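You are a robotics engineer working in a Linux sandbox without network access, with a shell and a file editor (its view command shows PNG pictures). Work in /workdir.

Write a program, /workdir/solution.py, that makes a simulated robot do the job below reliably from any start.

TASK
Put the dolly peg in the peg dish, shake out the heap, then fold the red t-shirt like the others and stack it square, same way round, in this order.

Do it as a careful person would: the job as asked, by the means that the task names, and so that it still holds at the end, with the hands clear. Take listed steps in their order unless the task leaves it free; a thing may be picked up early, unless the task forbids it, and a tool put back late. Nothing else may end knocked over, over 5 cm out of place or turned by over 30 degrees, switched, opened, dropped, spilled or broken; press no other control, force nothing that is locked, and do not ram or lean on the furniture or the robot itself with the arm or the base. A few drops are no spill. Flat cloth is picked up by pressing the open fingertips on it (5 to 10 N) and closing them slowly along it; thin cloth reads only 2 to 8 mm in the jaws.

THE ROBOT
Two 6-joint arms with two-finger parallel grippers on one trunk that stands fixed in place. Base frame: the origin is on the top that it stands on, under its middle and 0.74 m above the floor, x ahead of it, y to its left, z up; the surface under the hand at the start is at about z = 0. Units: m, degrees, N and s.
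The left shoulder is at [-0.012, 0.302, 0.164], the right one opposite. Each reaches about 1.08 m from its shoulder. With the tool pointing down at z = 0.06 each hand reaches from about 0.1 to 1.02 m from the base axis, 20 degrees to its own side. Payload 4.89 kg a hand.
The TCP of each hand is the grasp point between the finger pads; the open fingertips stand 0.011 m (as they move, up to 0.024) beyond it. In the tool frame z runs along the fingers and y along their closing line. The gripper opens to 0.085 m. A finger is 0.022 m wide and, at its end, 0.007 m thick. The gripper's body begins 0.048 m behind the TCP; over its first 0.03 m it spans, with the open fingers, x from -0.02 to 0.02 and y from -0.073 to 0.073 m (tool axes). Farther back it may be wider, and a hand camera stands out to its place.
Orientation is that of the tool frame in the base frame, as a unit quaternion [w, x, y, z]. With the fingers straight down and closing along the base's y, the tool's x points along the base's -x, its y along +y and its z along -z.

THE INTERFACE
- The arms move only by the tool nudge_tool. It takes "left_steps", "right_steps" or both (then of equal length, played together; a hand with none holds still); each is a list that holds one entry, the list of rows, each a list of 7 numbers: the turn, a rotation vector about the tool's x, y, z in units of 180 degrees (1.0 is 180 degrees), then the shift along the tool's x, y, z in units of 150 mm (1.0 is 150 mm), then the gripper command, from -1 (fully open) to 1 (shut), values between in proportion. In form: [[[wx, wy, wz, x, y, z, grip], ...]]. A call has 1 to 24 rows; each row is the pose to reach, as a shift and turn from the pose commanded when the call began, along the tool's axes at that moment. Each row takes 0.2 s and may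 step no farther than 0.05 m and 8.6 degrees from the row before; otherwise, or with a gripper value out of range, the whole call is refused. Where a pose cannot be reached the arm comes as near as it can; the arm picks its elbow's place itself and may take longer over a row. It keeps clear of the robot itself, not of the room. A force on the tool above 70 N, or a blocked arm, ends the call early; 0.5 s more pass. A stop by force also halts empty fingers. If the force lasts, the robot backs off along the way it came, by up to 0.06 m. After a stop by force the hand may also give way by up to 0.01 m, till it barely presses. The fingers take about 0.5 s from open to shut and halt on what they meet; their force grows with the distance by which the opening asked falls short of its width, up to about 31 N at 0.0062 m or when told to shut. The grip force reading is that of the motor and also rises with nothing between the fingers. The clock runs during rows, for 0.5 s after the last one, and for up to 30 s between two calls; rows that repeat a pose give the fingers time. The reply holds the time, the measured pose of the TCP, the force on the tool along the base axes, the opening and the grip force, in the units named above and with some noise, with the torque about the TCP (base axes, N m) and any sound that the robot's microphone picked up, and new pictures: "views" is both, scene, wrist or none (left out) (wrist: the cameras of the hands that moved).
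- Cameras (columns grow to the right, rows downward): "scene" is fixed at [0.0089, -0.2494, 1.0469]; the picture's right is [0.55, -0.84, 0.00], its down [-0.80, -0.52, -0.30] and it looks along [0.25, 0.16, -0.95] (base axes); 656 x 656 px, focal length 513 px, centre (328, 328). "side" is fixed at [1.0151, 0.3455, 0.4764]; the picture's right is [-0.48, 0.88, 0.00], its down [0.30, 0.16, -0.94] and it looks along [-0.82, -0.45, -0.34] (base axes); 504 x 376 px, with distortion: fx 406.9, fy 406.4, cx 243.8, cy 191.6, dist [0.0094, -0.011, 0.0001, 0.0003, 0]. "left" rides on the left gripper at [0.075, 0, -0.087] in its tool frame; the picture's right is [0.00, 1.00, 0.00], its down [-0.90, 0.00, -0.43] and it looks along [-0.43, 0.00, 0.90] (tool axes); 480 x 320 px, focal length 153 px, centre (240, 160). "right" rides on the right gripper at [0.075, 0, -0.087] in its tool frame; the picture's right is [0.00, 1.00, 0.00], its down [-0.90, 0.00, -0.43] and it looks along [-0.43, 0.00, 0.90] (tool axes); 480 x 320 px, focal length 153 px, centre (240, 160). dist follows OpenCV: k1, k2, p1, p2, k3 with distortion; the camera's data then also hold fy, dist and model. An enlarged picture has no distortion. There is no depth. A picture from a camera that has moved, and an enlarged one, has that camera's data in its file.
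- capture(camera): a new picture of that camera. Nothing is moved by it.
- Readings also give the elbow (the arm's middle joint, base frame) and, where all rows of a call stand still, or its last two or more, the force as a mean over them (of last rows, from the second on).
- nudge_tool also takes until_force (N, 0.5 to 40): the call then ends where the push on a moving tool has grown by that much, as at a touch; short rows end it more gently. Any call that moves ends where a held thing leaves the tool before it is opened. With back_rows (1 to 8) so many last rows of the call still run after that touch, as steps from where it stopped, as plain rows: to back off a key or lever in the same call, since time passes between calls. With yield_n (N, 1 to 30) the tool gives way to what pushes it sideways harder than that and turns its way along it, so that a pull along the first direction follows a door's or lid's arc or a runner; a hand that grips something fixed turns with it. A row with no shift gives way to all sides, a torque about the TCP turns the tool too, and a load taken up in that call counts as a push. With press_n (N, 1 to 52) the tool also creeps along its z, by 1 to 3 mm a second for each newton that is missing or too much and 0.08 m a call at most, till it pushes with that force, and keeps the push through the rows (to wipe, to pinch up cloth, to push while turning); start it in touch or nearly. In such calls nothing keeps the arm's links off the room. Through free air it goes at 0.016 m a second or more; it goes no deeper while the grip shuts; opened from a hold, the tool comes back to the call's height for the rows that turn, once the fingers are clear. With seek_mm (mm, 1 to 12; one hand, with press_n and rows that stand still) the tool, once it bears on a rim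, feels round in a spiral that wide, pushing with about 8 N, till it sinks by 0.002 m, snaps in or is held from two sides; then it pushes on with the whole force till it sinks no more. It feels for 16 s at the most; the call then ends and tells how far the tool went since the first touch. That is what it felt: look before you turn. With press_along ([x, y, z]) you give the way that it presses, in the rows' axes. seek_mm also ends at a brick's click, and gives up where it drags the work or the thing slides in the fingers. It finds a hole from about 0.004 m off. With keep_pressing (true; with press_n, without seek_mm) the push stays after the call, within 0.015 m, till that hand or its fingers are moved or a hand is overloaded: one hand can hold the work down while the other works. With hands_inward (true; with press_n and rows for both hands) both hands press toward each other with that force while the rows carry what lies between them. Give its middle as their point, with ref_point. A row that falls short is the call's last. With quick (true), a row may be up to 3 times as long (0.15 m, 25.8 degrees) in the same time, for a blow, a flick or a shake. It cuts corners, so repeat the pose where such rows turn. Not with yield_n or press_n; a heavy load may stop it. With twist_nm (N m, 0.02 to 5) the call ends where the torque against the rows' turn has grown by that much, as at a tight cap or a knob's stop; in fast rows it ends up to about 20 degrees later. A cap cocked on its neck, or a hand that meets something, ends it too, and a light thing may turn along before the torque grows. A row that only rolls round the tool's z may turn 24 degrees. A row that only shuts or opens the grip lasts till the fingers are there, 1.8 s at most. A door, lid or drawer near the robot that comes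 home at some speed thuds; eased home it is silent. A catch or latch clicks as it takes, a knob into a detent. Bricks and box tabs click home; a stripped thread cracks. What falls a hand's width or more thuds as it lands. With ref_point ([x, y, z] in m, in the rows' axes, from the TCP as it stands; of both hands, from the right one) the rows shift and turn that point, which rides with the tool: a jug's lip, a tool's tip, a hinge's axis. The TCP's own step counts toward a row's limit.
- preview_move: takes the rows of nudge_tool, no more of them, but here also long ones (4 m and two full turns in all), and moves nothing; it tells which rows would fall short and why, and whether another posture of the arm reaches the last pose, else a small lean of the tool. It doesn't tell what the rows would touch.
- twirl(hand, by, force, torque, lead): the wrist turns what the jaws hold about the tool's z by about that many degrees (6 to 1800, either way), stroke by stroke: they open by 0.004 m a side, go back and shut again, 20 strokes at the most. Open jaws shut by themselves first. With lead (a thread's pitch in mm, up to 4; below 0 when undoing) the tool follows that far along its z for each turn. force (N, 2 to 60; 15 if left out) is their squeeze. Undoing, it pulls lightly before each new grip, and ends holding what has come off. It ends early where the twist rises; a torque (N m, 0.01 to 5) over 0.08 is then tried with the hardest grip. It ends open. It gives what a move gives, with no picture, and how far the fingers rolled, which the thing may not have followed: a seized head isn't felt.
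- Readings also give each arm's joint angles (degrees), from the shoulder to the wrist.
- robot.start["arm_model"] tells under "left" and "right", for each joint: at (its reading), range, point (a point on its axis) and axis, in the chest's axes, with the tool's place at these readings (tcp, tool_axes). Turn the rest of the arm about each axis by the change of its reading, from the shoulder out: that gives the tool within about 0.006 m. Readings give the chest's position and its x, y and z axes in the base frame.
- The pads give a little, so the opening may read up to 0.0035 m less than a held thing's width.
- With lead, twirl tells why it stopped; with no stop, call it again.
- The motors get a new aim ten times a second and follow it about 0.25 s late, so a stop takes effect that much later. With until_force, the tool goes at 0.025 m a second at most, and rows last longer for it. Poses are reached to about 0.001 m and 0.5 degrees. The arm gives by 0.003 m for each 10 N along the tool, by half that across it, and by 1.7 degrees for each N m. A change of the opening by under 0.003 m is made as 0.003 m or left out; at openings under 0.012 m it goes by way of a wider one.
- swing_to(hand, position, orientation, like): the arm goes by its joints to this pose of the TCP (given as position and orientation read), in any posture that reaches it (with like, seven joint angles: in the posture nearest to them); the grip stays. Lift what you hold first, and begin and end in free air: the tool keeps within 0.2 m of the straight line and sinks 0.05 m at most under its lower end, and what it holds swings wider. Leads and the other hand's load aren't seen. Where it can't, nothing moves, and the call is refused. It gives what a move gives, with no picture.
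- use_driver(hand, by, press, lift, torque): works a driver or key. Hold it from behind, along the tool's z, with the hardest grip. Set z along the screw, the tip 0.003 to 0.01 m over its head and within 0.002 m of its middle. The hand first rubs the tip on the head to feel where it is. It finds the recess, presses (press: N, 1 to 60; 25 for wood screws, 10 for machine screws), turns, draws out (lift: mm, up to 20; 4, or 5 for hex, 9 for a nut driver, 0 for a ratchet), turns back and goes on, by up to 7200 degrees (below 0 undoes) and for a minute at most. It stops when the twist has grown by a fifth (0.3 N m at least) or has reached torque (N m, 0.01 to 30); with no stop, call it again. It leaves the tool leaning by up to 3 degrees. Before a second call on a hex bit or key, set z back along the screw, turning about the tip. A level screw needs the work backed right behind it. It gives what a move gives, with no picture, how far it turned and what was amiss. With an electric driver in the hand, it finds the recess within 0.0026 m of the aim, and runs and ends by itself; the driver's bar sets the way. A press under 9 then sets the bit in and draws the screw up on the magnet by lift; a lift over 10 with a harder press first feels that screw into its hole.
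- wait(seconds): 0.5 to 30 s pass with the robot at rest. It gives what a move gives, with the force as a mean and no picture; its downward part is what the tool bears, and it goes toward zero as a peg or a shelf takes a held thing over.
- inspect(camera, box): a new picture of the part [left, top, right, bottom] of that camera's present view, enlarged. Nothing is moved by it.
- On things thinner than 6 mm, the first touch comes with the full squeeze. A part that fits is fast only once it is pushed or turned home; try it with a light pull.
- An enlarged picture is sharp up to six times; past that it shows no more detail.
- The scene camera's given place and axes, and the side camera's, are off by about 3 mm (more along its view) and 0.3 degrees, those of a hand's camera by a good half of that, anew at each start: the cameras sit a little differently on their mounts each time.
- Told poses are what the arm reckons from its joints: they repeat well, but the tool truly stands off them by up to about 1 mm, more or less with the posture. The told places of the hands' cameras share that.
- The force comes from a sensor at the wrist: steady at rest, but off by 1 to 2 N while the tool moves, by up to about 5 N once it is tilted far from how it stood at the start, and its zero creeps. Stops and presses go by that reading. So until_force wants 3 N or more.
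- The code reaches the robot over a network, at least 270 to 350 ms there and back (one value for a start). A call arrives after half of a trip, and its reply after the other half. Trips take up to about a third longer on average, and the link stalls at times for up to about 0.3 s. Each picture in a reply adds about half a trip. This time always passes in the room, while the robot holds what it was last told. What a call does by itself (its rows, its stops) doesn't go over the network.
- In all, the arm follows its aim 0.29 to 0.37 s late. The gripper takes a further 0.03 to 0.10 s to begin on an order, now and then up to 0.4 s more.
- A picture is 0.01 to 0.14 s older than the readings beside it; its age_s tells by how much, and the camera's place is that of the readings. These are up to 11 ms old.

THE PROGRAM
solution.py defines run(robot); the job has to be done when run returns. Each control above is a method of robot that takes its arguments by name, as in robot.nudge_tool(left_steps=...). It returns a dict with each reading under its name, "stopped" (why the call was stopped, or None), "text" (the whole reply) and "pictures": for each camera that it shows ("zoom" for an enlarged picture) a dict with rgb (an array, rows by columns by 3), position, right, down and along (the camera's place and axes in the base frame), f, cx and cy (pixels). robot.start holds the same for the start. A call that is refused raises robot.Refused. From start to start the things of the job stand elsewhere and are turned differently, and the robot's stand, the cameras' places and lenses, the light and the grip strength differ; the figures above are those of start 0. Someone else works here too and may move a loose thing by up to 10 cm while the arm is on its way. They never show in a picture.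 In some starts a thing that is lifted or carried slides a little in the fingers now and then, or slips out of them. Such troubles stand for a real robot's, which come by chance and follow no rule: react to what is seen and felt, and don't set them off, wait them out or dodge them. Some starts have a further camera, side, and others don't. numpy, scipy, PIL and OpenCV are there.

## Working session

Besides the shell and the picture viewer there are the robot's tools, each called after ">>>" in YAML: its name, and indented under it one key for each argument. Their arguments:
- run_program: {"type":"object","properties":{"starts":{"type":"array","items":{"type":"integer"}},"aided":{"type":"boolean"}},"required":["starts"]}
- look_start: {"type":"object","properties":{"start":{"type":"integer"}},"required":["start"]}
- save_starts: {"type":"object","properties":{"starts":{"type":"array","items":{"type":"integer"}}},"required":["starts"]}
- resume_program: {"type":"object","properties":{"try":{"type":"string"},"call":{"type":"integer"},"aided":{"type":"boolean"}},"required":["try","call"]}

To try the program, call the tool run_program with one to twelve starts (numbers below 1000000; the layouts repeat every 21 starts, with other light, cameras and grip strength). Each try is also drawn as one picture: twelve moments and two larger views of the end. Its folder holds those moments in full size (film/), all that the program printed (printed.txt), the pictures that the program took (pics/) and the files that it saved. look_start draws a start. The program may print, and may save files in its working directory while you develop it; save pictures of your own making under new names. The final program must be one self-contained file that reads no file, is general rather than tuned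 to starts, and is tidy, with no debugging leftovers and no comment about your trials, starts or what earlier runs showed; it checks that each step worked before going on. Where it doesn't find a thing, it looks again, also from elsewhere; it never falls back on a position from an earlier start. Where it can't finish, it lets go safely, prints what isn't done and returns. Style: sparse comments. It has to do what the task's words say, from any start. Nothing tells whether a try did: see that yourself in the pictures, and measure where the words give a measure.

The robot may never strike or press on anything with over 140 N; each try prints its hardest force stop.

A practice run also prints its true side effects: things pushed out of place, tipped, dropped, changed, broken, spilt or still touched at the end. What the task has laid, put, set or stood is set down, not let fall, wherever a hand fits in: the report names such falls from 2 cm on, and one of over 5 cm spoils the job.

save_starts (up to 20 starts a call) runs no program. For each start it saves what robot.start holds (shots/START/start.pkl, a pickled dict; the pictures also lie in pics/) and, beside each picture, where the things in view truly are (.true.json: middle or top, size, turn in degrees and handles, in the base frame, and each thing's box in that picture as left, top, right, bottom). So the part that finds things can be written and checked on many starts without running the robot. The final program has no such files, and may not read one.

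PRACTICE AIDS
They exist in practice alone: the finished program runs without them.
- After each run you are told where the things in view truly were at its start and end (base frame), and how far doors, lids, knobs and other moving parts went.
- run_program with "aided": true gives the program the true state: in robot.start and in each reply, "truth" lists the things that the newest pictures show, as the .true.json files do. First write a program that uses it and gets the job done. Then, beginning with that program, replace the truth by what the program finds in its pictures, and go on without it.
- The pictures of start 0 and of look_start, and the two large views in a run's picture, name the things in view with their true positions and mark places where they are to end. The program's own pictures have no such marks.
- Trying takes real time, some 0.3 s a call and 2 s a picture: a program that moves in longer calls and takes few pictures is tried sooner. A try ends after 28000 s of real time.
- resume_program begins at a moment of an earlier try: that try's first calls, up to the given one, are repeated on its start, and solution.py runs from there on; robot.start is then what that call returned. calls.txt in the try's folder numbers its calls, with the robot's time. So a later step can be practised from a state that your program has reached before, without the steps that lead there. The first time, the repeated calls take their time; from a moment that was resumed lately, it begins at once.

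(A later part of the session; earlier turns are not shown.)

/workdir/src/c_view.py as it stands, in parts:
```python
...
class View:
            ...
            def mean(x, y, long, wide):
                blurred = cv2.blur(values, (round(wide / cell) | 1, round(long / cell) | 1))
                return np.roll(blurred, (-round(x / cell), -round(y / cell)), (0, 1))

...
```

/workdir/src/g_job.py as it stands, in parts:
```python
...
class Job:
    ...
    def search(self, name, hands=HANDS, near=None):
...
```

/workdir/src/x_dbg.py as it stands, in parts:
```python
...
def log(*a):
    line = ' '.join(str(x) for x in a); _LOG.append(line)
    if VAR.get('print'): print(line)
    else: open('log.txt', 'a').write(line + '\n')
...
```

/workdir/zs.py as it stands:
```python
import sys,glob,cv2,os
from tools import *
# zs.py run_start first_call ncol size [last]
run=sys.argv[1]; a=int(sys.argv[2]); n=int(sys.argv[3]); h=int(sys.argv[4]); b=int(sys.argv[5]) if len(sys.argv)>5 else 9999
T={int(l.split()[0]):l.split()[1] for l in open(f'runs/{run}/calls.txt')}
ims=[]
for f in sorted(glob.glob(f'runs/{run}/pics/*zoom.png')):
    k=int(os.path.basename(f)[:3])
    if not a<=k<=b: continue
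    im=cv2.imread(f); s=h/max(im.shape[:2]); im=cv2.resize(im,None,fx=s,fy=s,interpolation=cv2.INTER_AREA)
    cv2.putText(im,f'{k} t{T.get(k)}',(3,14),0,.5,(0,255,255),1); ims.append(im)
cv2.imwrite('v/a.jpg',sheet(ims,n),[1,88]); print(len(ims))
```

```bash
cd /workdir && for s in 1007 1005; do echo "=== $s"; grep -v "score\|peg plan\|costs\|pinched\|neckline\|   grip\|   over" runs/020_start$s/log.txt | cut -c1-110 | awk '/^see/{printf "\n%s %s|", $2, $NF; next} /^   fit/{printf " f%s F%s e%s |", $2,$4,$6; next} {printf " %s |", $0}' | sed -e 's/  */ /g' | cut -c1-260; done
```

```text
=== 1007
 pile [0.482 0.089] 139 [0.221 0.182 0.91 0.058 0.017] | peg grasp [ 0.209 0.118 0.009 67. 0. 0. 0.034] 0.016 | peg down [ 0.344 0.226 0.012 49. 0. 0. 0. ] 0.016 | handedness [ 33. 28. 18. 13. 147. 141. 22. 17.] | ROUND 1.0 51 |
64 0.029| f1.44 F3.74 e0.206 | trail left [0.627 0.702] [0.42 0.68] [0.69 0.21] |
96 0.054| f0.39 F1.61 e0.174 | trail left [0.541 0.486] [0.42 0.68] [0.69 0.21] |
128 0.043| f0.62 F2.26 e0.096 | trail left [0.508 0.479] [0.42 0.68] [0.69 0.21] |
158 0.05| f0.47 F1.77 e0.122 | trail left [0.672 0.4 ] [0.42 0.68] [0.69 0.21] |
196 0.057| f0.35 F1.46 e0.135 | ends [363, 364, 29, 57] | lay [0.58 0.4 ] 119 0.415 -> [0.73 0.43] 352.5 1 82 | stretched 0.463 |
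234 0.085| f0.09 F0.67 e0.067 | shoulder [798, 894, 113, 144] | lay [0.57 0.49] 52 0.251 -> [0.8 0.32] 337.5 1 68 |
267 0.133| f0.06 F0.08 e0.017 | REACH [0.196 0.195] face 1 lays 0 | facing 1 [(340, -1), (446, 1), (487, -1), (915, 1)] 123 | trail left [0.422 0.319] [0.47 0.35] [0.54 0.88] |
300 0.056| f0.32 F1.48 e0.117 | trail left [0.538 0.467] [0.42 0.68] [0.69 0.21] |
330 0.065| f0.22 F1.16 e0.103 | ends [595, 586, 29, 57] | lay [0.61 0.42] 110 0.446 -> [0.73 0.43] 352.5 1 82 | stretched 0.491 |
367 0.087| f0.07 F0.64 e0.058 | trail left [0.772 0.644] [0.42 0.68] [0.69 0.21] |
401 0.054| f0.49 F1.59 e0.179 | trail left [0.47 0.391] [0.42 0.68] [0.69 0.21] |
437 0.057| f0.41 F1.47 e0.135 | ends [532, 531, 32, 60] | lay [0.66 0.4 ] 114 0.43 -> [0.73 0.43] 352.5 1 82 | stretched 0.478 |
477 0.096| f0.05 F0.53 e0.053 | shoulder [697, 842, 136, 167] | lay [0.56 0.57] 42 0.25 -> [0.8 0.32] 337.5 1 68 |
506 0.126| f0.09 F0.13 e0.030 | REACH [0.168 0.25 ] face -1 lays 1 | facing -1 [(130, 1), (931, -1), (1103, 1), (1079, -1)] 123 | lay [0.81 0.32] 72 0.28 -> [0.8 0.32] 337.5 1 68 | DROPPED [0.0023, 0.0] |
544 0.026| f1.76 F4.43 e0.249 | trail left [0.451 0.519] [0.42 0.68] [0.69 0.21] |
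577 0.045| f0.57 F2.13 e0.172 | trail left [0.608 0.521] [0.42 0.68] [0.69 0.21] |
618 0.062| f0.25 F1.25 e0.123 | ends [103, 110, 28, 57] | lay [0.56 0.36] 127 0.44 -> [0.73 0.43] 352.5 1 82 | stretched 0.488 |
656 0.087| f0.05 F0.66 e0.107 | shoulder [713, 852, 136, 167] | lay [0.59 0.56] 43 0.25 -> [0.8 0.32] 337.5 1 68 |
685 0.134| f0.07 F0.09 e0.021 | REACH [0.24 0.217] face 1 lays 2 | facing 1 [(338, -1), (445, 1), (486, -1), (913, 1)] 123 | trail left [0.536 0.554] [0.42 0.68] [0.69 0.21] |
723 0.056| f0.37 F1.51 e0.159 | ends [172, 179, 29, 57] | lay [0.57 0.38] 125 0.429 -> [0.73 0.43] 352.5 1 82 | stretched 0.477 |
761 0.083| f0.05 F0.73 e0.119 | hem [84, 69, 106, 85] | lay [0.6 0.32] 129 0.304 -> [0.45 0.54] 150.0 -1 60 |
794 0.131| f0.07 F0.12 e0.032 | REACH [0.213 0.25 ] face -1 lays 4 | hem [89, 75, 107, 87] | lay [0.46 0.32] 137 0.261 -> [0.45 0.54] 150.0 -1 60 | stretched 0.283 |
838 0.129| f0.07 F0.11 e0.012 | REACH [0.192 0.183] face 1 lays 5 | hem [89, 74, 760, 802] | lay [0.45 0.55] 59 0.274 -> [0.45 0.54] 150.0 -1 60 |
874 0.131| f0.06 F0.09 e0.010 | REACH [0.189 0.186] face 1 lays 6 | facing 1 [(337, -1), (445, 1), (485, -1), (895, 1)] 123 | trail left [0.516 0.666] [0.42 0.68] [0.69 0.21] |
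906 0.058| f0.37 F1.40 e0.130 | ends [158, 166, 29, 57] | lay [0.56 0.38] 127 0.445 -> [0.73 0.43] 352.5 1 82 | stretched 0.491 |
948 0.089| f0.05 F0.62 e0.050 | hem [86, 73, 85, 71] | lay [0.61 0.28] -33 0.275 -> [0.45 0.54] 150.0 -1 60 |
985 0.131| f0.05 F0.09 e0.017 | REACH [0.179 0.229] face 1 lays 8 | facing 1 [(336, -1), (444, 1), (484, -1), (899, 1)] 123 | trail left [0.369 0.428] [0.47 0.35] [0.54 0.88] |
1018 0.063| f0.20 F1.23 e0.102 | trail left [0.551 0.471] [0.42 0.68] [0.69 0.21] |
1051 0.059| f0.28 F1.36 e0.133 | ends [473, 469, 29, 57] | lay [0.61 0.4 ] 114 0.433 -> [0.73 0.43] 352.5 1 82 | stretched 0.481 |
1086 0.072| f0.13 F0.94 e0.118 | shoulder [142, 163, 113, 144] | lay [0.64 0.32] 128 0.256 -> [0.8 0.32] 337.5 1 68 |
1117 0.123| f0.07 F0.15 e0.019 | REACH [0.232 0.144] face -1 lays 9 | foldable 6 0.009 -0.021 | facing -1 [(126, 1), (883, -1), (1050, 1), (1031, -1)] 123 | lay [0.79 0.28] 59 0.252 -> [0.8 0.32] 337.5 1 68 | stretched 0.259 |
1151 0.134| f0.03 F0.09 e0.012 | REACH [0.242 0.166] face -1 lays 10 | foldable 9 0.044 -0.005 | fold 1 ['sleeve', 'hem'] 465 |
1176 0.106| fold 1 ['hem'] 1 |
1197 0.102| fold -1 ['sleeve', 'hem'] 4 |
1222 0.073| strip [ 0.003 -1.406 0. 0.434] [0.168 0.17 0.171 0.176 0.179 0.182 0.182 0.181 0.177 0.176 0.178 0.183 0 | halve [ 0.399 0. 0.13 11.481] |
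1247 0.038| folded [0.523 0.453] 503 size [0.222 0.206] fill 0.83 jut 0.015 collar 0.062 -0.015 creases 0.033 [0.16 0.91 1 | ROUND 4 1247 |
1249 0.041| f0.89 F2.41 e0.178 | trail left [0.555 0.329] [0.42 0.68] [0.69 0.21] |
1285 0.033| f1.11 F3.21 e0.132 | trail left [0.58 0.481] [0.42 0.68] [0.69 0.21] |
1322 0.051| f0.48 F1.76 e0.132 | ends [544, 540, 29, 57] | lay [0.58 0.43] 118 0.477 -> [0.73 0.43] 352.5 1 82 | stretched 0.518 |
1362 0.104| f0.06 F0.46 e0.046 | shoulder [176, 181, 109, 140] | lay [0.53 0.35] 120 0.251 -> [0.8 0.32] 337.5 1 68 |
1395 0.132| f0.06 F0.09 e0.023 | REACH [0.199 0.203] face 1 lays 0 | facing 1 [(338, -1), (445, 1), (486, -1), (915, 1)] 123 | trail left [0.522 0.596] [0.42 0.68] [0.69 0.21] |
1426 0.053| f0.46 F1.65 e0.145 | ends [285, 289, 29, 57] | lay [0.57 0.39] 123 0.451 -> [0.73 0.43] 352.5 1 82 | stretched 0.48 |
1466 0.075| f0.10 F0.89 e0.174 | trail left [0.704 0.186] [0.42 0.68] [0.69 0.21] | Traceback (most recent call last): | File "solution.py", line 1770, in attempt | step() | ~~~~^^ | File "solution.py", line 1754, in put_shirt_away | folded = self.fold(*self.s
=== 1005
 pile [ 0.534 -0.165] 12 [0.219 0.182 0.907 0.015 0.06 ] | peg grasp [ 0.301 -0.257 0.008 8. 0. 0. 0.034] 0.0159 | peg down [ 0.336 -0.086 0.012 86. 0. 0. 0. ] 0.0159 | handedness [153. 33. 148. 14. 182. 79. 179. 66.] | ROUND 1.0 46 |
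65 0.029| f1.48 F3.80 e0.214 | trail left [0.33 0.253] [0.21 0.08] [0.59 0.46] |
102 0.051| f0.53 F1.75 e0.119 | trail left [0.392 0.169] [0.21 0.08] [0.59 0.46] |
132 0.058| f0.30 F1.43 e0.085 | trail left [0.373 0.159] [0.21 0.08] [0.59 0.46] |
166 0.068| f0.23 F1.07 e0.134 | trail left [0.401 0.053] [0.21 0.08] [0.59 0.46] |
199 0.053| f0.36 F1.64 e0.138 | trail left [0.334 0.164] [0.21 0.08] [0.59 0.46] |
232 0.052| f0.34 F1.69 e0.112 | trail left [0.313 0.213] [0.21 0.08] [0.59 0.46] |
266 0.052| f0.41 F1.69 e0.107 | ends [18, 8, 195, 217] | lay [0.46 0.34] 46 0.407 -> [0.32 0.29] 157.5 -1 68 | stretched 0.455 |
303 0.067| f0.20 F1.08 e0.170 | trail left [0.226 0.086] [0.21 0.08] [0.59 0.46] |
332 0.052| f0.44 F1.71 e0.141 | ends [24, 13, 269, 283] | lay [0.44 0.36] 39 0.431 -> [0.32 0.29] 157.5 -1 68 | stretched 0.479 |
371 0.058| f0.41 F1.43 e0.192 | trail left [0.399 0.489] [0.21 0.08] [0.59 0.46] |
408 0.046| f0.56 F2.03 e0.143 | ends [19, 9, 129, 158] | lay [0.42 0.31] 41 0.451 -> [0.32 0.29] 157.5 -1 68 | stretched 0.487 |
456 0.071| f0.16 F0.98 e0.145 | shoulder [110, 116, 87, 109] | lay [0.32 0.12] 196 0.25 -> [0.5 0.42] 60.0 1 150 |
489 0.097| f0.16 F0.45 e0.077 | hem [60, 53, 96, 104] | lay [0.34 0.39] 60 0.273 -> [0.5 0.45] 75.0 -1 -15 |
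524 0.101| f0.13 F0.40 e0.077 | hem [56, 48, 108, 108] | lay [0.31 0.38] 71 0.259 -> [0.5 0.45] 75.0 -1 -15 | DROPPED [0.0011, 0.0] |
552 0.101| f0.12 F0.39 e0.073 | hem [53, 45, 102, 102] | lay [0.31 0.37] 70 0.266 -> [0.5 0.45] 75.0 -1 -15 | DROPPED [0.0, 0.0] |
568 0.102| f0.12 F0.39 e0.075 | trail left [0.453 0.084] [0.21 0.08] [0.59 0.46] |
602 0.056| f0.41 F1.53 e0.150 | ends [17, 7, 150, 178] | lay [0.45 0.3 ] 50 0.444 -> [0.32 0.29] 157.5 -1 68 | stretched 0.484 |
643 0.106| f0.05 F0.35 e0.107 | hem [158, 174, 35, 27] | lay [0.59 0.21] 70 0.258 -> [0.5 0.45] 75.0 -1 -15 | stretched 0.272 |
680 0.141| f0.02 F0.02 e0.007 | REACH [0.24 0.237] face 1 lays 4 | facing 1 [(127, -1), (303, 1), (251, -1), (102, 1)] 99 | lay [0.4 0.13] 164 0.311 -> [0.5 0.42] 60.0 1 150 |
714 0.127| f0.03 F0.15 e0.069 | REACH [0.244 0.238] face -1 lays 5 | hem [48, 55, 125, 45] | lay [0.34 0.15] -37 0.276 -> [0.5 0.45] 75.0 -1 -15 |
747 0.127| f0.05 F0.12 e0.037 | REACH [0.227 0.212] face 1 lays 6 | facing 1 [(125, -1), (301, 1), (248, -1), (103, 1)] 99 | lay [0.39 0.15] 160 0.285 -> [0.5 0.42] 60.0 1 150 | stretched 0.314 |
783 0.137| f0.05 F0.06 e0.021 | REACH [0.216 0.24 ] face -1 lays 7 | foldable 27 0.013 0.096 | fold 1 ['sleeve', 'hem'] 29 |
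807 0.107| fold -1 ['sleeve', 'hem'] 1 |
830 0.071| strip [-0.009 -0.398 0.001 0.426] [0.171 0.175 0.179 0.179 0.182 0.181 0.182 0.181 0.181 0.177 0.175 0.174 0 | halve [ 0.402 -0.001 0.117 -4.224] |
853 0.035| folded [0.371 0.17 ] 250 size [0.214 0.187] fill 0.88 jut 0.005 collar 0.025 -0.003 creases 0.030 [0.48 0.03 0 | pile [ 0.534 -0.168] 12 [0.22 0.181 0.916 0.016 0.061] | stack [0.35 0.117] 160 width 0.135 along 0.057 | laid {'left': [9.0, 1.0, -10.0
886 0.037| folded [ 0.532 -0.163] 187 size [0.22 0.194] fill 0.86 jut 0.006 collar 0.023 0.005 creases 0.023 [0.48 0.13 | RESULT [ 0.001 -0.005] -4 [-0.01 0.003] fault 1.60 | ROUND 1.0 886 |
888 0.054| f0.49 F1.61 e0.143 | trail left [ 0.534 -0.168] [0.21 0.08] [0.59 0.46] |
923 0.043| f0.65 F2.21 e0.115 | trail left [0.399 0.204] [0.21 0.08] [0.59 0.46] |
955 0.054| f0.31 F1.60 e0.093 | trail left [0.309 0.201] [0.21 0.08] [0.59 0.46] |
989 0.053| f0.35 F1.62 e0.106 | trail left [0.444 0.203] [0.21 0.08] [0.59 0.46] |
1027 0.043| f0.63 F2.26 e0.124 | trail left [0.344 0.23 ] [0.21 0.08] [0.59 0.46] |
1060 0.053| f0.43 F1.65 e0.132 | ends [17, 7, 256, 285] | lay [0.45 0.33] 50 0.447 -> [0.32 0.29] 157.5 -1 68 | stretched 0.495 |
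1098 0.075| f0.17 F0.89 e0.134 | trail left [0.403 0.511] [0.21 0.08] [0.59 0.46] |
1135 0.047| f0.58 F1.99 e0.108 | trail left [0.52 0.305] [0.21 0.08] [0.59 0.46] |
1170 0.048| f0.48 F1.88 e0.117 | trail left [0.281 0.264] [0.21 0.08] [0.59 0.46] |
1202 0.064| f0.27 F1.20 e0.135 | ends [19, 9, 246, 274] | lay [0.44 0.33] 43 0.467 -> [0.32 0.29] 157.5 -1 68 | stretched 0.504 |
1238 0.1| f0.06 F0.50 e0.127 | shoulder [86, 114, 85, 107] | lay [0.44 0.14] 209 0.252 -> [0.5 0.42] 60.0 1 150 |
1272 0.129| f0.09 F0.11 e0.032 | REACH [0.214 0.198] face -1 lays 0 | facing -1 [(117, 1), (137, -1), (314, 1), (261, -1)] 99 | lay [0.5 0.43] 152 0.31 -> [0.5 0.42] 60.0 1 150 |
1300 0.138| f0.04 F0.05 e0.011 | REACH [0.228 0.228] face -1 lays 1 | foldable 25 0.008 0.094 | fold 1 ['sleeve', 'hem'] 26 |
1324 0.107| fold -1 ['sleeve', 'hem'] 0 |
1347 0.07| strip [ 0. -1.615 0.002 0.428] [0.161 0.165 0.169 0.171 0.172 0.174 0.175 0.176 0.174 0.171 0.17 0.17 0 | halve [ 0.4 -0.001 0.129 -1.734] | DROPPED [0.0065, 0.0] |
1373 0.067| strip [-0.012 0.119 0.028 0.412] [0.16 0.163 0.165 0.165 0.169 0.171 0.172 0.174 0.176 0.172 0.17 0.17 0 | BAD STRIP 1.10 | ROUND 4 1373 |
1376 0.07| f0.15 F1.01 e0.078 | trail left [0.399 0.097] [0.21 0.08] [0.59 0.46] |
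1410 0.057| f0.35 F1.46 e0.109 | ends [17, 7, 135, 162] | lay [0.46 0.29] 51 0.426 -> [0.32 0.29] 157.5 -1 68 | stretched 0.455 |
1447 0.082| f0.09 F0.71 e0.136 | shoulder [93, 114, 86, 107] | lay [0.37 0.11] 203 0.255 -> [0.5 0.42] 60.0 1 150 |
1480 0.116| f0.11 F0.22 e0.035 | shoulder [102, 125, 154, 136] | lay [0.52 0.43] 150 0.25 -> [0.5 0.42] 60.0 1 150 | DROPPED [0.0041, 0.0] |
1498 0.117| f0.11 F0.21 e0.037 | shoulder [104, 126, 149, 131] | lay [0.52 0.42] 153 0.239 -> [0.5 0.42] 60.0 1 150 | DROPPED [0.0059, 0.0] | Traceback (most recent call last): | File "solution.py", line 1770, in attempt | step() | ~~~~^^ | File "solution.py",
```

```bash
cd /workdir && cat > lc.sh <<'EOF'
r=$1; shift
for s in "$@"; do echo; echo "=== $s"; grep -v "score\|peg \|costs\|pinched\|neckline\|   grip\|   over\|pile \[\|laid" runs/${r}_start$s/log.txt | cut -c1-100 | awk '/^see/{printf "\n%s %s|", $2, $NF; next} /^   fit/{printf " f%s F%s e%s |", $2,$4,$6; next} {printf " %s |", $0}' | sed -e 's/  */ /g' | cut -c1-${W:-210}; done
EOF
sh lc.sh 020 1003 1002 1011; grep -A3 STOP runs/020_start1003/log.txt | cut -c1-600
```

```text
=== 1003
 handedness [107. 29. 101. 10. 298. 104. 293. 80.] | ROUND 1.0 45 |
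57 0.028| f1.51 F3.91 e0.214 | trail left [0.503 0.257] [0.25 0.02] [0.63 0.4 ] |
89 0.042| f0.67 F2.32 e0.096 | trail left [0.41 0.142] [0.25 0.02] [0.63 0.4 ] |
120 0.068| f0.21 F1.09 e0.138 | ends [7, 1, 130, 158] | lay [0.51 0.27] 50 0.446 -> [0.36 0.21] 157.5 -1 68 | stretched 0.494 |
157 0.092| f0.07 F0.59 e0.109 | shoulder [33, 42, 109, 102] | lay [0.57 0.25] 113 0.251 -> [0.67 0.11] 330.0 1 60 |
187 0.132| f0.05 F0.09 e0.016 | REACH [0.189 0.234] face 1 lays 0 | facing 1 [(51, -1), (128, 1), (124, -1), (152, 1)] 48 | lay [0.66 0.11] 62 0.299 -> [0.55 0.37] 67.5 -1 -22 |
224 0.125| f0.06 F0.14 e0.059 | REACH [0.22 0.234] face 1 lays 1 | facing 1 [(129, -1), (155, 1), (169, -1), (57, 1)] 48 | lay [0.57 0.38] -23 0.315 -> [0.67 0.11] 330.0 1 60 |
263 0.14| f0.04 F0.04 e0.015 | REACH [0.238 0.235] face 1 lays 2 | facing 1 [(51, -1), (128, 1), (124, -1), (167, 1)] 48 | lay [0.68 0.1 ] 61 0.314 -> [0.55 0.37] 67.5 -1 -22 |
297 0.137| f0.03 F0.04 e0.015 | REACH [0.233 0.221] face -1 lays 3 | foldable 25 -0.001 0.11 | fold 1 ['sleeve', 'hem'] 12 |
321 0.106| fold -1 ['sleeve', 'hem'] 0 |
344 0.072| strip [-0.007 -0.176 0. 0.423] [0.162 0.166 0.167 0.17 0.175 0.178 0.18 0.181 0.181 0.179 0.1 | halve [0.398 0. 0.138 3.087] |
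368 0.035| folded [0.442 0.123] 244 size [0.214 0.188] fill 0.88 jut 0.005 collar 0.021 0.021 creases 0.024 [0. | stack [0.417 0.072] 154 width 0.139 along 0.057 |
400 0.037| folded [ 0.584 -0.221] 189 size [0.213 0.192] fill 0.89 jut 0.005 collar 0.020 -0.027 creases 0.019 | RESULT [ 0.003 -0.016] -1 [-0.015 0.004] fault 1.68 | ROUND 1.0 400 |
403 0.054| f0.51 F1.61 e0.149 | trail left [ 0.59 -0.236] [0.25 0.02] [0.63 0.4 ] |
443 0.033| f1.08 F3.22 e0.134 | trail left [0.459 0.259] [0.25 0.02] [0.63 0.4 ] |
479 0.065| f0.26 F1.18 e0.141 | trail left [0.255 0.208] [0.25 0.02] [0.63 0.4 ] |
513 0.058| f0.26 F1.42 e0.184 | trail left [0.499 0.14 ] [0.25 0.02] [0.63 0.4 ] |
546 0.054| f0.38 F1.61 e0.114 | ends [7, 1, 104, 132] | lay [0.48 0.24] 44 0.45 -> [0.36 0.21] 157.5 -1 68 | stretched 0.498 |
583 0.075| f0.13 F0.88 e0.155 | trail left [ 0.266 -0.022] [0.25 0.02] [0.63 0.4 ] |
617 0.041| f0.72 F2.38 e0.130 | ends [7, 1, 98, 124] | lay [0.5 0.27] 46 0.431 -> [0.36 0.21] 157.5 -1 68 | stretched 0.479 |
654 0.062| f0.27 F1.26 e0.081 | trail left [0.443 0.429] [0.25 0.02] [0.63 0.4 ] |
690 0.061| f0.32 F1.29 e0.131 | ends [7, 1, 134, 158] | lay [0.5 0.21] 55 0.479 -> [0.36 0.21] 157.5 -1 68 | stretched 0.518 |
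726 0.084| f0.09 F0.72 e0.109 | shoulder [33, 41, 37, 64] | lay [0.46 0.05] 33 0.253 -> [0.67 0.11] 330.0 1 60 |
756 0.135| f0.07 F0.08 e0.017 | REACH [0.223 0.246] face 1 lays 0 | facing 1 [(51, -1), (128, 1), (124, -1), (164, 1)] 48 | lay [0.66 0.1 ] 58 0.305 -> [0.55 0.37] 67.5 -1 -22 |
790 0.136| f0.05 F0.07 e0.019 | REACH [0.238 0.233] face -1 lays 1 | facing -1 [(74, 1), (60, -1), (171, 1), (133, -1)] 48 | lay [0.55 0.39] -21 0.313 -> [0.55 0.37] 67.5 -1 -22 |
826 0.141| f0.05 F0.05 e0.012 | REACH [0.247 0.238] face -1 lays 2 | foldable 21 -0.006 0.089 | fold 1 ['sleeve', 'hem'] 26 |
855 0.106| fold -1 ['sleeve', 'hem'] 0 |
877 0.07| strip [-0.008 -1.108 0.001 0.432] [0.163 0.167 0.169 0.17 0.172 0.172 0.175 0.175 0.174 0.174 0.1 | halve [ 0.4 -0.002 0.127 -4.92 ] |
904 0.035| folded [0.459 0.089] 250 size [0.22 0.201] fill 0.79 jut 0.016 collar 0.063 0.005 creases 0.037 [0. | ROUND 1.07 904 |
906 0.037| f1.08 F2.73 e0.192 | trail left [0.414 0.204] [0.25 0.02] [0.63 0.4 ] |
937 0.038| f0.91 F2.67 e0.204 | trail left [0.46 0.2 ] [0.25 0.02] [0.63 0.4 ] |
972 0.055| f0.33 F1.54 e0.128 | ends [7, 1, 102, 128] | lay [0.49 0.27] 44 0.445 -> [0.36 0.21] 157.5 -1 68 | stretched 0.493 |
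1023 0.055| f0.48 F1.56 e0.124 | trail left [0.442 0.408] [0.25 0.02] [0.63 0.4 ] |
1056 0.058| f0.29 F1.42 e0.116 | ends [7, 1, 107, 136] | lay [0.46 0.24] 41 0.469 -> [0.36 0.21] 157.5 -1 68 | stretched 0.511 |
1098 0.081| f0.07 F0.76 e0.134 | trail left [0.44 0.422] [0.25 0.02] [0.63 0.4 ] |
1134 0.044| f0.62 F2.16 e0.129 | ends [7, 1, 107, 136] | lay [0.47 0.24] 45 0.452 -> [0.36 0.21] 157.5 -1 68 | stretched 0.49 |
1173 0.068| f0.20 F1.07 e0.189 | trail left [0.444 0.413] [0.25 0.02] [0.63 0.4 ] |
1210 0.055| f0.46 F1.55 e0.160 | ends [7, 1, 99, 127] | lay [0.46 0.24] 40 0.47 -> [0.36 0.21] 157.5 -1 68 | stretched 0.518 |
1249 0.058| f0.41 F1.43 e0.183 | trail left [0.449 0.423] [0.25 0.02] [0.63 0.4 ] | STOP stopped in row 9 (left hand): the force on the tool passed its limit at 70 N (the readings a |
1287 0.044| f0.71 F2.19 e0.132 | ends [7, 1, 161, 186] | lay [0.46 0.22] 45 0.492 -> [0.36 0.21] 157.5 -1 68 | stretched 0.518 |
1332 0.085| f0.09 F0.67 e0.178 | shoulder [33, 41, 35, 64] | lay [0.46 0.04] 26 0.251 -> [0.67 0.11] 330.0 1 60 |
1363 0.134| f0.07 F0.08 e0.015 | REACH [0.231 0.24 ] face 1 lays 0 | facing 1 [(51, -1), (128, 1), (124, -1), (160, 1)] 48 | lay [0.65 0.1 ] 58 0.307 -> [0.55 0.37] 67.5 -1 -22 |
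1397 0.133| f0.06 F0.08 e0.019 | REACH [0.21 0.233] face -1 lays 1 | facing -1 [(70, 1), (61, -1), (172, 1), (134, -1)] 48 | lay [0.54 0.39] -23 0.31 -> [0.55 0.37] 67.5 -1 -22 |
1429 0.136| f0.06 F0.07 e0.014 | REACH [0.236 0.198] face -1 lays 2 | facing -1 [(66, 1), (58, -1), (168, 1), (130, -1)] 48 | lay [0.56 0.37] -24 0.311 -> [0.55 0.37] 67.5 -1 -22 |
1467 0.138| f0.04 F0.06 e0.012 | REACH [0.251 0.192] face -1 lays 3 | facing -1 [(68, 1), (58, -1), (168, 1), (130, -1)] 48 | lay [0.56 0.37] -22 0.31 -> [0.55 0.37] 67.5 -1 -22 | Traceback (most recent call la

=== 1002
 handedness [431. 361. 68. 25. 146. 146. 33. 28.] | ROUND 1.0 47 |
58 0.028| f1.48 F3.91 e0.216 | trail left [0.45 0.307] [ 0.43 -0.09] [0.5 0.44] |
91 0.062| f0.25 F1.27 e0.131 | ends [3, 1, 126, 125] | lay [0.51 0.25] 89 0.425 -> [0.38 0.23] 165.0 -1 75 | stretched 0.473 |
126 0.075| f0.11 F0.88 e0.150 | trail left [0.305 0.01 ] [ 0.43 -0.09] [0.5 0.44] |
175 0.052| f0.43 F1.69 e0.151 | trail left [0.553 0.086] [ 0.43 -0.09] [0.5 0.44] |
212 0.054| f0.32 F1.56 e0.155 | ends [3, 1, 146, 144] | lay [0.47 0.23] 85 0.425 -> [0.38 0.23] 165.0 -1 75 | stretched 0.467 |
248 0.083| f0.10 F0.72 e0.062 | hem [8, 24, 11, 9] | lay [0.43 0.07] 193 0.276 -> [0.64 0.28] 37.5 1 128 |
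282 0.127| f0.07 F0.12 e0.013 | REACH [0.192 0.167] face 1 lays 1 | facing 1 [(31, -1), (105, 1), (70, -1), (15, 1)] 14 | lay [0.38 0.06] 126 0.279 -> [0.6 0.29] 52.5 1 142 |
313 0.118| f0.09 F0.21 e0.076 | hem [7, 12, 18, 10] | lay [0.39 0.02] 145 0.27 -> [0.67 0.24] 30.0 1 120 |
342 0.136| f0.03 F0.06 e0.006 | REACH [0.196 0.235] face 1 lays 3 | facing 1 [(27, -1), (104, 1), (66, -1), (17, 1)] 14 | lay [0.38 0.07] 121 0.308 -> [0.6 0.29] 52.5 1 142 |
372 0.121| f0.06 F0.18 e0.068 | REACH [0.231 0.195] face 1 lays 4 | facing 1 [(75, -1), (83, 1), (106, -1), (32, 1)] 14 | lay [0.61 0.31] -36 0.321 -> [0.64 0.01] 322.5 1 52 |
403 0.137| f0.04 F0.05 e0.014 | REACH [0.201 0.238] face 1 lays 5 | hem [7, 10, 26, 33] | lay [0.36 0.22] 53 0.269 -> [0.67 0.24] 30.0 1 120 | stretched 0.283 |
439 0.134| f0.05 F0.07 e0.007 | REACH [0.193 0.198] face -1 lays 6 | foldable 109 0.037 0.134 | fold 1 ['sleeve', 'hem'] 5 |
462 0.103| fold -1 ['sleeve', 'hem'] 1 |
486 0.07| strip [-0.015 1.625 -0.005 0.432] [0.151 0.16 0.164 0.167 0.167 0.168 0.169 0.17 0.17 0.169 0.1 | halve [0.402 0.003 0.135 4.685] |
513 0.035| folded [0.626 0.237] 388 size [0.221 0.174] fill 0.89 jut 0.005 collar 0.056 0.012 creases 0.015 [0. | stack [0.681 0.263] 118 width 0.128 along 0.061 | DROPPED [0.0043, 0.007] |
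539 0.034| folded [0.641 0.24 ] 385 size [0.227 0.174] fill 0.87 jut 0.006 collar 0.042 0.013 creases 0.013 [0. | stack [0.697 0.261] 115 width 0.115 along 0.060 |
578 0.032| folded [ 0.211 -0.247] 115 size [0.219 0.19 ] fill 0.78 jut 0.006 collar 0.022 -0.032 creases 0.014 | RESULT [0.011 0.011] -18 [-0.008 -0. ] fault 2.06 | ROUND 1.0 578 |
580 0.047| f0.66 F1.96 e0.159 | trail left [ 0.227 -0.247] [ 0.43 -0.09] [0.5 0.44] |
620 0.05| f0.54 F1.78 e0.124 | trail left [0.529 0.148] [ 0.43 -0.09] [0.5 0.44] |
660 0.051| f0.39 F1.73 e0.139 | trail left [0.502 0.06 ] [ 0.43 -0.09] [0.5 0.44] |
690 0.043| f0.65 F2.25 e0.130 | trail left [0.394 0.291] [ 0.43 -0.09] [0.5 0.44] |
728 0.047| f0.48 F1.97 e0.218 | trail left [0.569 0.079] [ 0.43 -0.09] [0.5 0.44] |
765 0.072| f0.20 F0.96 e0.121 | ends [3, 1, 153, 157] | lay [0.43 0.29] 71 0.444 -> [0.38 0.23] 165.0 -1 75 | stretched 0.492 |
808 0.097| f0.07 F0.53 e0.050 | shoulder [-1, 23, 2, 46] | lay [0.51 0.09] 34 0.254 -> [0.6 0.29] 52.5 1 142 |
843 0.137| f0.06 F0.06 e0.011 | REACH [0.233 0.222] face -1 lays 0 | foldable 4 0.058 0.134 | fold 1 ['sleeve', 'hem'] 3 |
867 0.106| fold -1 ['sleeve', 'hem'] 0 |
894 0.071| strip [-0.011 1.488 -0.001 0.429] [0.155 0.16 0.165 0.168 0.172 0.176 0.18 0.181 0.182 0.18 0.1 | halve [ 0.4 -0.002 0.128 0.711] |
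921 0.037| folded [0.413 0.054] 235 size [0.219 0.191] fill 0.87 jut 0.007 collar 0.064 0.021 creases 0.015 [0. | stack [0.378 0.006] 145 width 0.132 along 0.060 |
956 0.039| folded [ 0.229 -0.241] 134 size [0.223 0.193] fill 0.90 jut 0.003 collar 0.065 0.027 creases 0.014 [ | RESULT [ 0.006 -0.006] 1 [-0.004 0.005] fault 1.44 | ROUND 1.07 956 |
959 0.056| f0.42 F1.50 e0.153 | trail left [ 0.228 -0.249] [ 0.43 -0.09] [0.5 0.44] |
993 0.049| f0.50 F1.84 e0.180 | trail left [0.474 0.159] [ 0.43 -0.09] [0.5 0.44] |
1029 0.053| f0.46 F1.62 e0.132 | ends [3, 1, 160, 159] | lay [0.46 0.25] 82 0.444 -> [0.38 0.23] 165.0 -1 75 | stretched 0.489 |
1075 0.098| f0.06 F0.51 e0.129 | shoulder [-1, 23, 0, 45] | lay [0.51 0.08] 35 0.251 -> [0.6 0.29] 52.5 1 142 |
1110 0.135| f0.05 F0.07 e0.017 | REACH [0.229 0.204] face 1 lays 0 | facing 1 [(70, -1), (79, 1), (101, -1), (29, 1)] 14 | lay [0.59 0.28] -38 0.311 -> [ 0.61 -0.02] 315.0 1 45 |
1149 0.124| f0.04 F0.17 e0.074 | REACH [0.237 0.241] face -1 lays 1 | hem [7, 10, 29, 36] | lay [0.37 0.21] 47 0.27 -> [0.67 0.24] 30.0 1 120 |
1185 0.134| f0.05 F0.08 e0.007 | REACH [0.205 0.195] face 1 lays 2 | facing 1 [(25, -1), (102, 1), (64, -1), (18, 1)] 14 | lay [0.36 0.08] 123 0.307 -> [0.6 0.29] 52.5 1 142 |
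1215 0.119| f0.06 F0.20 e0.077 | hem [7, 12, 18, 9] | lay [0.42 0.02] 146 0.272 -> [0.67 0.24] 30.0 1 120 |
1244 0.143| f0.03 F0.03 e0.013 | REACH [0.234 0.249] face 1 lays 4 | facing 1 [(31, -1), (109, 1), (70, -1), (18, 1)] 14 | lay [0.37 0.09] 120 0.314 -> [0.6 0.29] 52.5 1 142 |
1275 0.141| f0.04 F0.04 e0.019 | REACH [0.24 0.239] face -1 lays 5 | foldable 10 0.033 0.167 | fold 1 ['sleeve', 'hem'] 6 |
1299 0.107| fold -1 ['sleeve', 'hem'] 3 |
1322 0.072| strip [-0.011 -0.007 -0.001 0.429] [0.169 0.17 0.17 0.173 0.175 0.175 0.176 0.177 0.176 0.177 0.1 | halve [ 0.399 -0.003 0.128 -4.673] |
1345 0.037| folded [0.433 0.067] 234 size [0.224 0.194] fill 0.85 jut 0.011 collar 0.061 0.005 creases 0.018 [0. | stack [0.397 0.017] 144 width 0.134 along 0.062 |
1380 0.038| folded [ 0.228 -0.247] 135 size [0.221 0.192] fill 0.89 jut 0.007 collar 0.065 0.013 creases 0.030 [ | RESULT [0.001 0. ] 3 [-0.005 0.002] fault 1.00 |

=== 1011
 handedness [183. 33. 184. 13. 145. 56. 145. 45.] | ROUND 1.0 49 |
63 0.029| f1.47 F3.83 e0.224 | trail left [0.374 0.278] [0.29 0.02] [0.67 0.4 ] |
100 0.048| f0.62 F1.93 e0.120 | trail left [0.467 0.133] [0.29 0.02] [0.67 0.4 ] |
136 0.07| f0.17 F1.01 e0.092 | ends [5, 1, 371, 391] | lay [0.57 0.28] 57 0.46 -> [0.36 0.19] 165.0 -1 75 | stretched 0.508 |
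178 0.097| f0.06 F0.52 e0.050 | shoulder [24, 32, 95, 88] | lay [0.57 0.24] 114 0.252 -> [0.66 0.16] 15.0 1 105 |
211 0.137| f0.05 F0.06 e0.015 | REACH [0.22 0.232] face 1 lays 0 | facing 1 [(54, -1), (113, 1), (118, -1), (104, 1)] 38 | lay [0.65 0.17] 106 0.311 -> [0.49 0.33] 105.0 -1 15 |
248 0.138| f0.04 F0.05 e0.008 | REACH [0.212 0.221] face -1 lays 1 | foldable 13 0.034 0.061 | fold 1 ['sleeve', 'hem'] 4 |
271 0.108| fold -1 ['sleeve', 'hem'] 2 |
297 0.076| strip [-0.01 1.335 -0.002 0.435] [0.168 0.171 0.174 0.176 0.178 0.18 0.181 0.182 0.183 0.184 0.1 | halve [ 0.402 -0.003 0.139 5.64 ] |
332 0.038| folded [0.552 0.052] 285 size [0.224 0.193] fill 0.88 jut 0.005 collar 0.070 0.002 creases 0.027 [0. | stack [ 0.568 -0.008] 195 width 0.144 along 0.062 | DROPPED [0.0081, 0.0036] |
357 0.038| folded [0.548 0.051] 284 size [0.227 0.191] fill 0.88 jut 0.006 collar 0.071 0.003 creases 0.029 [0. | stack [ 0.562 -0.008] 194 width 0.131 along 0.060 |
392 0.04| folded [ 0.602 -0.262] 175 size [0.221 0.2 ] fill 0.91 jut 0.003 collar 0.047 0.007 creases 0.020 [ | RESULT [-0.001 -0.003] -5 [-0.01 0.009] fault 1.03 | ROUND 1.0 392 |
394 0.059| f0.41 F1.39 e0.138 | trail left [ 0.601 -0.265] [0.29 0.02] [0.67 0.4 ] |
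436 0.04| f0.77 F2.53 e0.152 | trail left [0.564 0.143] [0.29 0.02] [0.67 0.4 ] |
473 0.055| f0.44 F1.53 e0.142 | ends [5, 1, 103, 126] | lay [0.53 0.26] 46 0.437 -> [0.36 0.19] 165.0 -1 75 | stretched 0.485 |
516 0.062| f0.32 F1.26 e0.091 | trail left [0.4 0.415] [0.29 0.02] [0.67 0.4 ] |
551 0.043| f0.69 F2.26 e0.143 | ends [5, 1, 110, 131] | lay [0.52 0.23] 47 0.461 -> [0.36 0.19] 165.0 -1 75 | stretched 0.505 |
602 0.061| f0.34 F1.31 e0.189 | trail left [0.397 0.408] [0.29 0.02] [0.67 0.4 ] |
647 0.049| f0.51 F1.87 e0.111 | ends [5, 1, 120, 141] | lay [0.51 0.23] 44 0.471 -> [0.36 0.19] 165.0 -1 75 | stretched 0.493 |
690 0.066| f0.22 F1.11 e0.204 | trail left [0.399 0.417] [0.29 0.02] [0.67 0.4 ] |
733 0.054| f0.39 F1.59 e0.120 | ends [5, 1, 122, 144] | lay [0.52 0.22] 43 0.473 -> [0.36 0.19] 165.0 -1 75 | stretched 0.496 |
784 0.073| f0.15 F0.96 e0.140 | shoulder [24, 31, 30, 56] | lay [0.39 0.01] 25 0.25 -> [0.66 0.16] 15.0 1 105 |
820 0.129| f0.05 F0.12 e0.017 | REACH [0.209 0.172] face 1 lays 0 | facing 1 [(55, -1), (114, 1), (118, -1), (106, 1)] 38 | lay [0.66 0.19] 109 0.245 -> [0.49 0.33] 105.0 -1 15 |
860 0.119| f0.10 F0.21 e0.051 | shoulder [35, 60, 27, 34] | lay [0.45 0.33] 25 0.235 -> [0.66 0.16] 15.0 1 105 | stretched 0.249 |
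898 0.128| f0.08 F0.12 e0.014 | REACH [0.171 0.169] face 1 lays 1 | facing 1 [(55, -1), (114, 1), (118, -1), (98, 1)] 38 | lay [0.7 0.17] 105 0.27 -> [0.49 0.33] 105.0 -1 15 |
932 0.131| f0.06 F0.09 e0.023 | REACH [0.218 0.178] face -1 lays 2 | facing -1 [(63, 1), (56, -1), (154, 1), (120, -1)] 38 | lay [0.47 0.34] 17 0.29 -> [0.55 0.37] 67.5 -1 -22 |
968 0.135| f0.05 F0.07 e0.009 | REACH [0.188 0.202] face -1 lays 3 | facing -1 [(59, 1), (53, -1), (150, 1), (116, -1)] 38 | lay [0.56 0.38] -24 0.305 -> [0.55 0.37] 67.5 -1 -22 |
1001 0.138| f0.03 F0.05 e0.008 | REACH [0.189 0.237] face -1 lays 4 | foldable 19 0.014 0.125 | fold 1 ['sleeve', 'hem'] 13 |
1024 0.113| fold -1 ['sleeve', 'hem'] 0 |
1049 0.077| strip [-0.007 0.647 -0.002 0.437] [0.173 0.177 0.178 0.178 0.183 0.182 0.185 0.188 0.189 0.189 0.1 | halve [ 0.402 -0.003 0.147 0.043] |
1073 0.038| folded [0.436 0.098] 248 size [0.226 0.187] fill 0.91 jut 0.004 collar 0.052 0.013 creases 0.039 [0. | stack [0.414 0.039] 158 width 0.137 along 0.063 |
1107 0.04| folded [ 0.596 -0.264] 180 size [0.23 0.192] fill 0.90 jut 0.003 collar 0.055 0.006 creases 0.017 [ | RESULT [ 0.005 -0.001] 0 [-0.001 0.001] fault 0.84 |
   STOP stopped in row 9 (left hand): the force on the tool passed its limit at 70 N (the readings are from after the stop); the commanded pose is now the measured one [] {'left': ([0.45, 0.42, 0.0, 78.97, 0.0, 0.0, 0.0], [0.45, 0.42, -0.0, 78.97, 0.0, 0.0, 0.04])} gap 0.405
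   pinched {'left': ([0.448, 0.424, 0.002], [79.0, 0.0, 0.0], 0.0037, -0.3)}
see 1287 [ 0.457  0.221 41.631  0.52   0.129] 0.044 
   fit 0.71 flat 2.19 fault 0.132 [  0.51   0.18  51.66 269.82  -0.  ]
```

```bash
cd /workdir && python3 zs.py 020_start1005 20 8 240 300
```

```text
30
```

View /workdir/v/a.jpg

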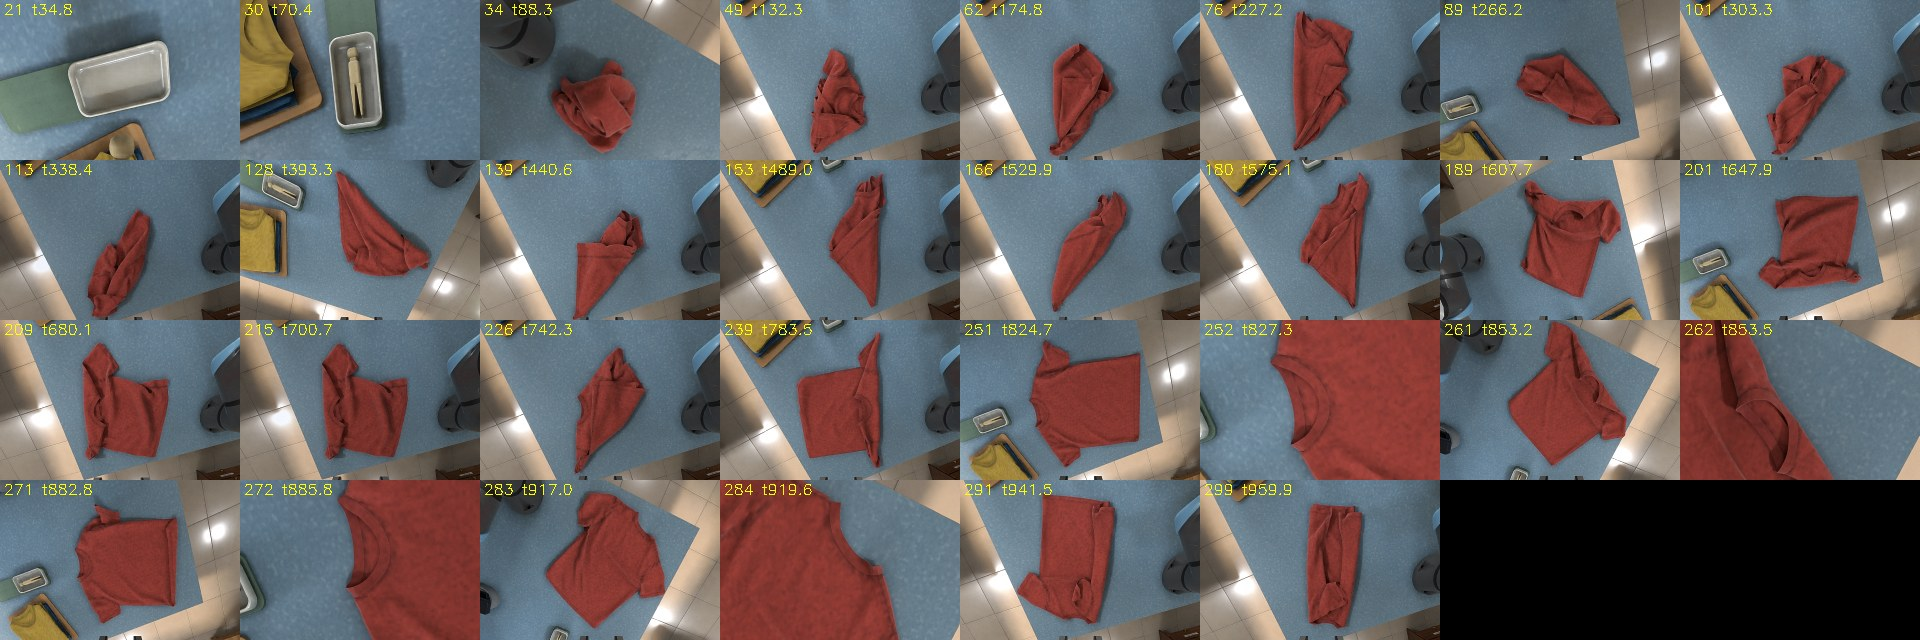

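```bash
cd /workdir && tail -3 runs/020_start1005/calls.txt | cut -c1-200; cat > t27.py <<'EOF'
import re,sys,glob,numpy as np
rows=[]
for d in sorted(glob.glob('runs/01[589]_start*')+glob.glob('runs/020_start*')):
    try: L=open(d+'/log.txt').read().split('\n')
    except: continue
    steps=[]
    for l in L:
        if l.startswith('see'):
            m=re.search(r'see (\d+) \[(.*?)\] ([\d.]+)',l); steps.append(dict(t=int(m[1]),box=[float(x) for x in m[2].split()],a=float(m[3]),act=[],fit=None))
        elif steps:
            if l.startswith('   fit'): steps[-1]['fit']=float(l.split()[1])
            elif l.startswith('   stretched'): steps[-1]['st']=float(l.split()[1])
            elif l.startswith('lay'): steps[-1]['w']=float(re.search(r'\] -?\d+ ([\d.]+) ->',l)[1])
            elif 'DROPPED' in l: steps[-1]['act'].append('D')
            elif l and not l.startswith(' '): steps[-1]['act'].append(l.split()[0])
    for i,(a,b) in enumerate(zip(steps,steps[1:])):
        if 'ends' in a['act']:
            rows.append((d[5:8],d[14:],a['t'],a['box'][3],a['box'][4],a['a'],a.get('w',0),a.get('st',0),'D' in a['act'],b['a'],b['fit'],b['act'][:1]))
for r in ('015','018','019','020'):
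    R=[x for x in rows if x[0]==r]
    print(r,len(R),'next is lay %.2f'%np.mean([x[-1] in (['hem'],['shoulder'],['REACH']) for x in R]),'drops',sum(x[8] for x in R),'area %.3f'%np.mean([x[9] for x in R]))
R=np.array([(x[3],x[4],x[5],x[6],x[7],x[9],x[-1] in (['hem'],['shoulder'],['REACH'])) for x in rows if not x[8]])
for k,n in enumerate(['len','wid','area','w','stretched']):
    o=R[np.argsort(R[:,k])]; print(n,' '.join('%.3f:%.2f'%(c[:,k].mean(),c[:,-1].mean()) for c in np.array_split(o,6)))
EOF
python3 t27.py; python3 zs.py 020_start1003 290 8 240 420; cp v/a.jpg v/b.jpg; python3 zs.py 020_start1011 140 8 240 260
```

```text
473 1520.3 s nudge_tool
474 1520.7 s inspect
475 1523.2 s nudge_tool
015 20 next is lay 0.60 drops 1 area 0.076
018 13 next is lay 0.92 drops 0 area 0.091
019 57 next is lay 0.67 drops 5 area 0.081
020 46 next is lay 0.63 drops 0 area 0.081
len 0.442:0.68 0.460:0.59 0.472:0.77 0.483:0.59 0.496:0.81 0.510:0.76
wid 0.144:0.50 0.166:0.55 0.180:0.68 0.192:0.68 0.204:0.90 0.229:0.90
area 0.045:0.55 0.051:0.50 0.054:0.64 0.057:0.77 0.061:0.81 0.068:0.95
w 0.424:0.50 0.437:0.68 0.447:0.77 0.457:0.68 0.471:0.71 0.482:0.86
stretched 0.471:0.50 0.488:0.68 0.497:0.55 0.511:0.73 0.515:1.00 0.516:0.76
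16
14
```

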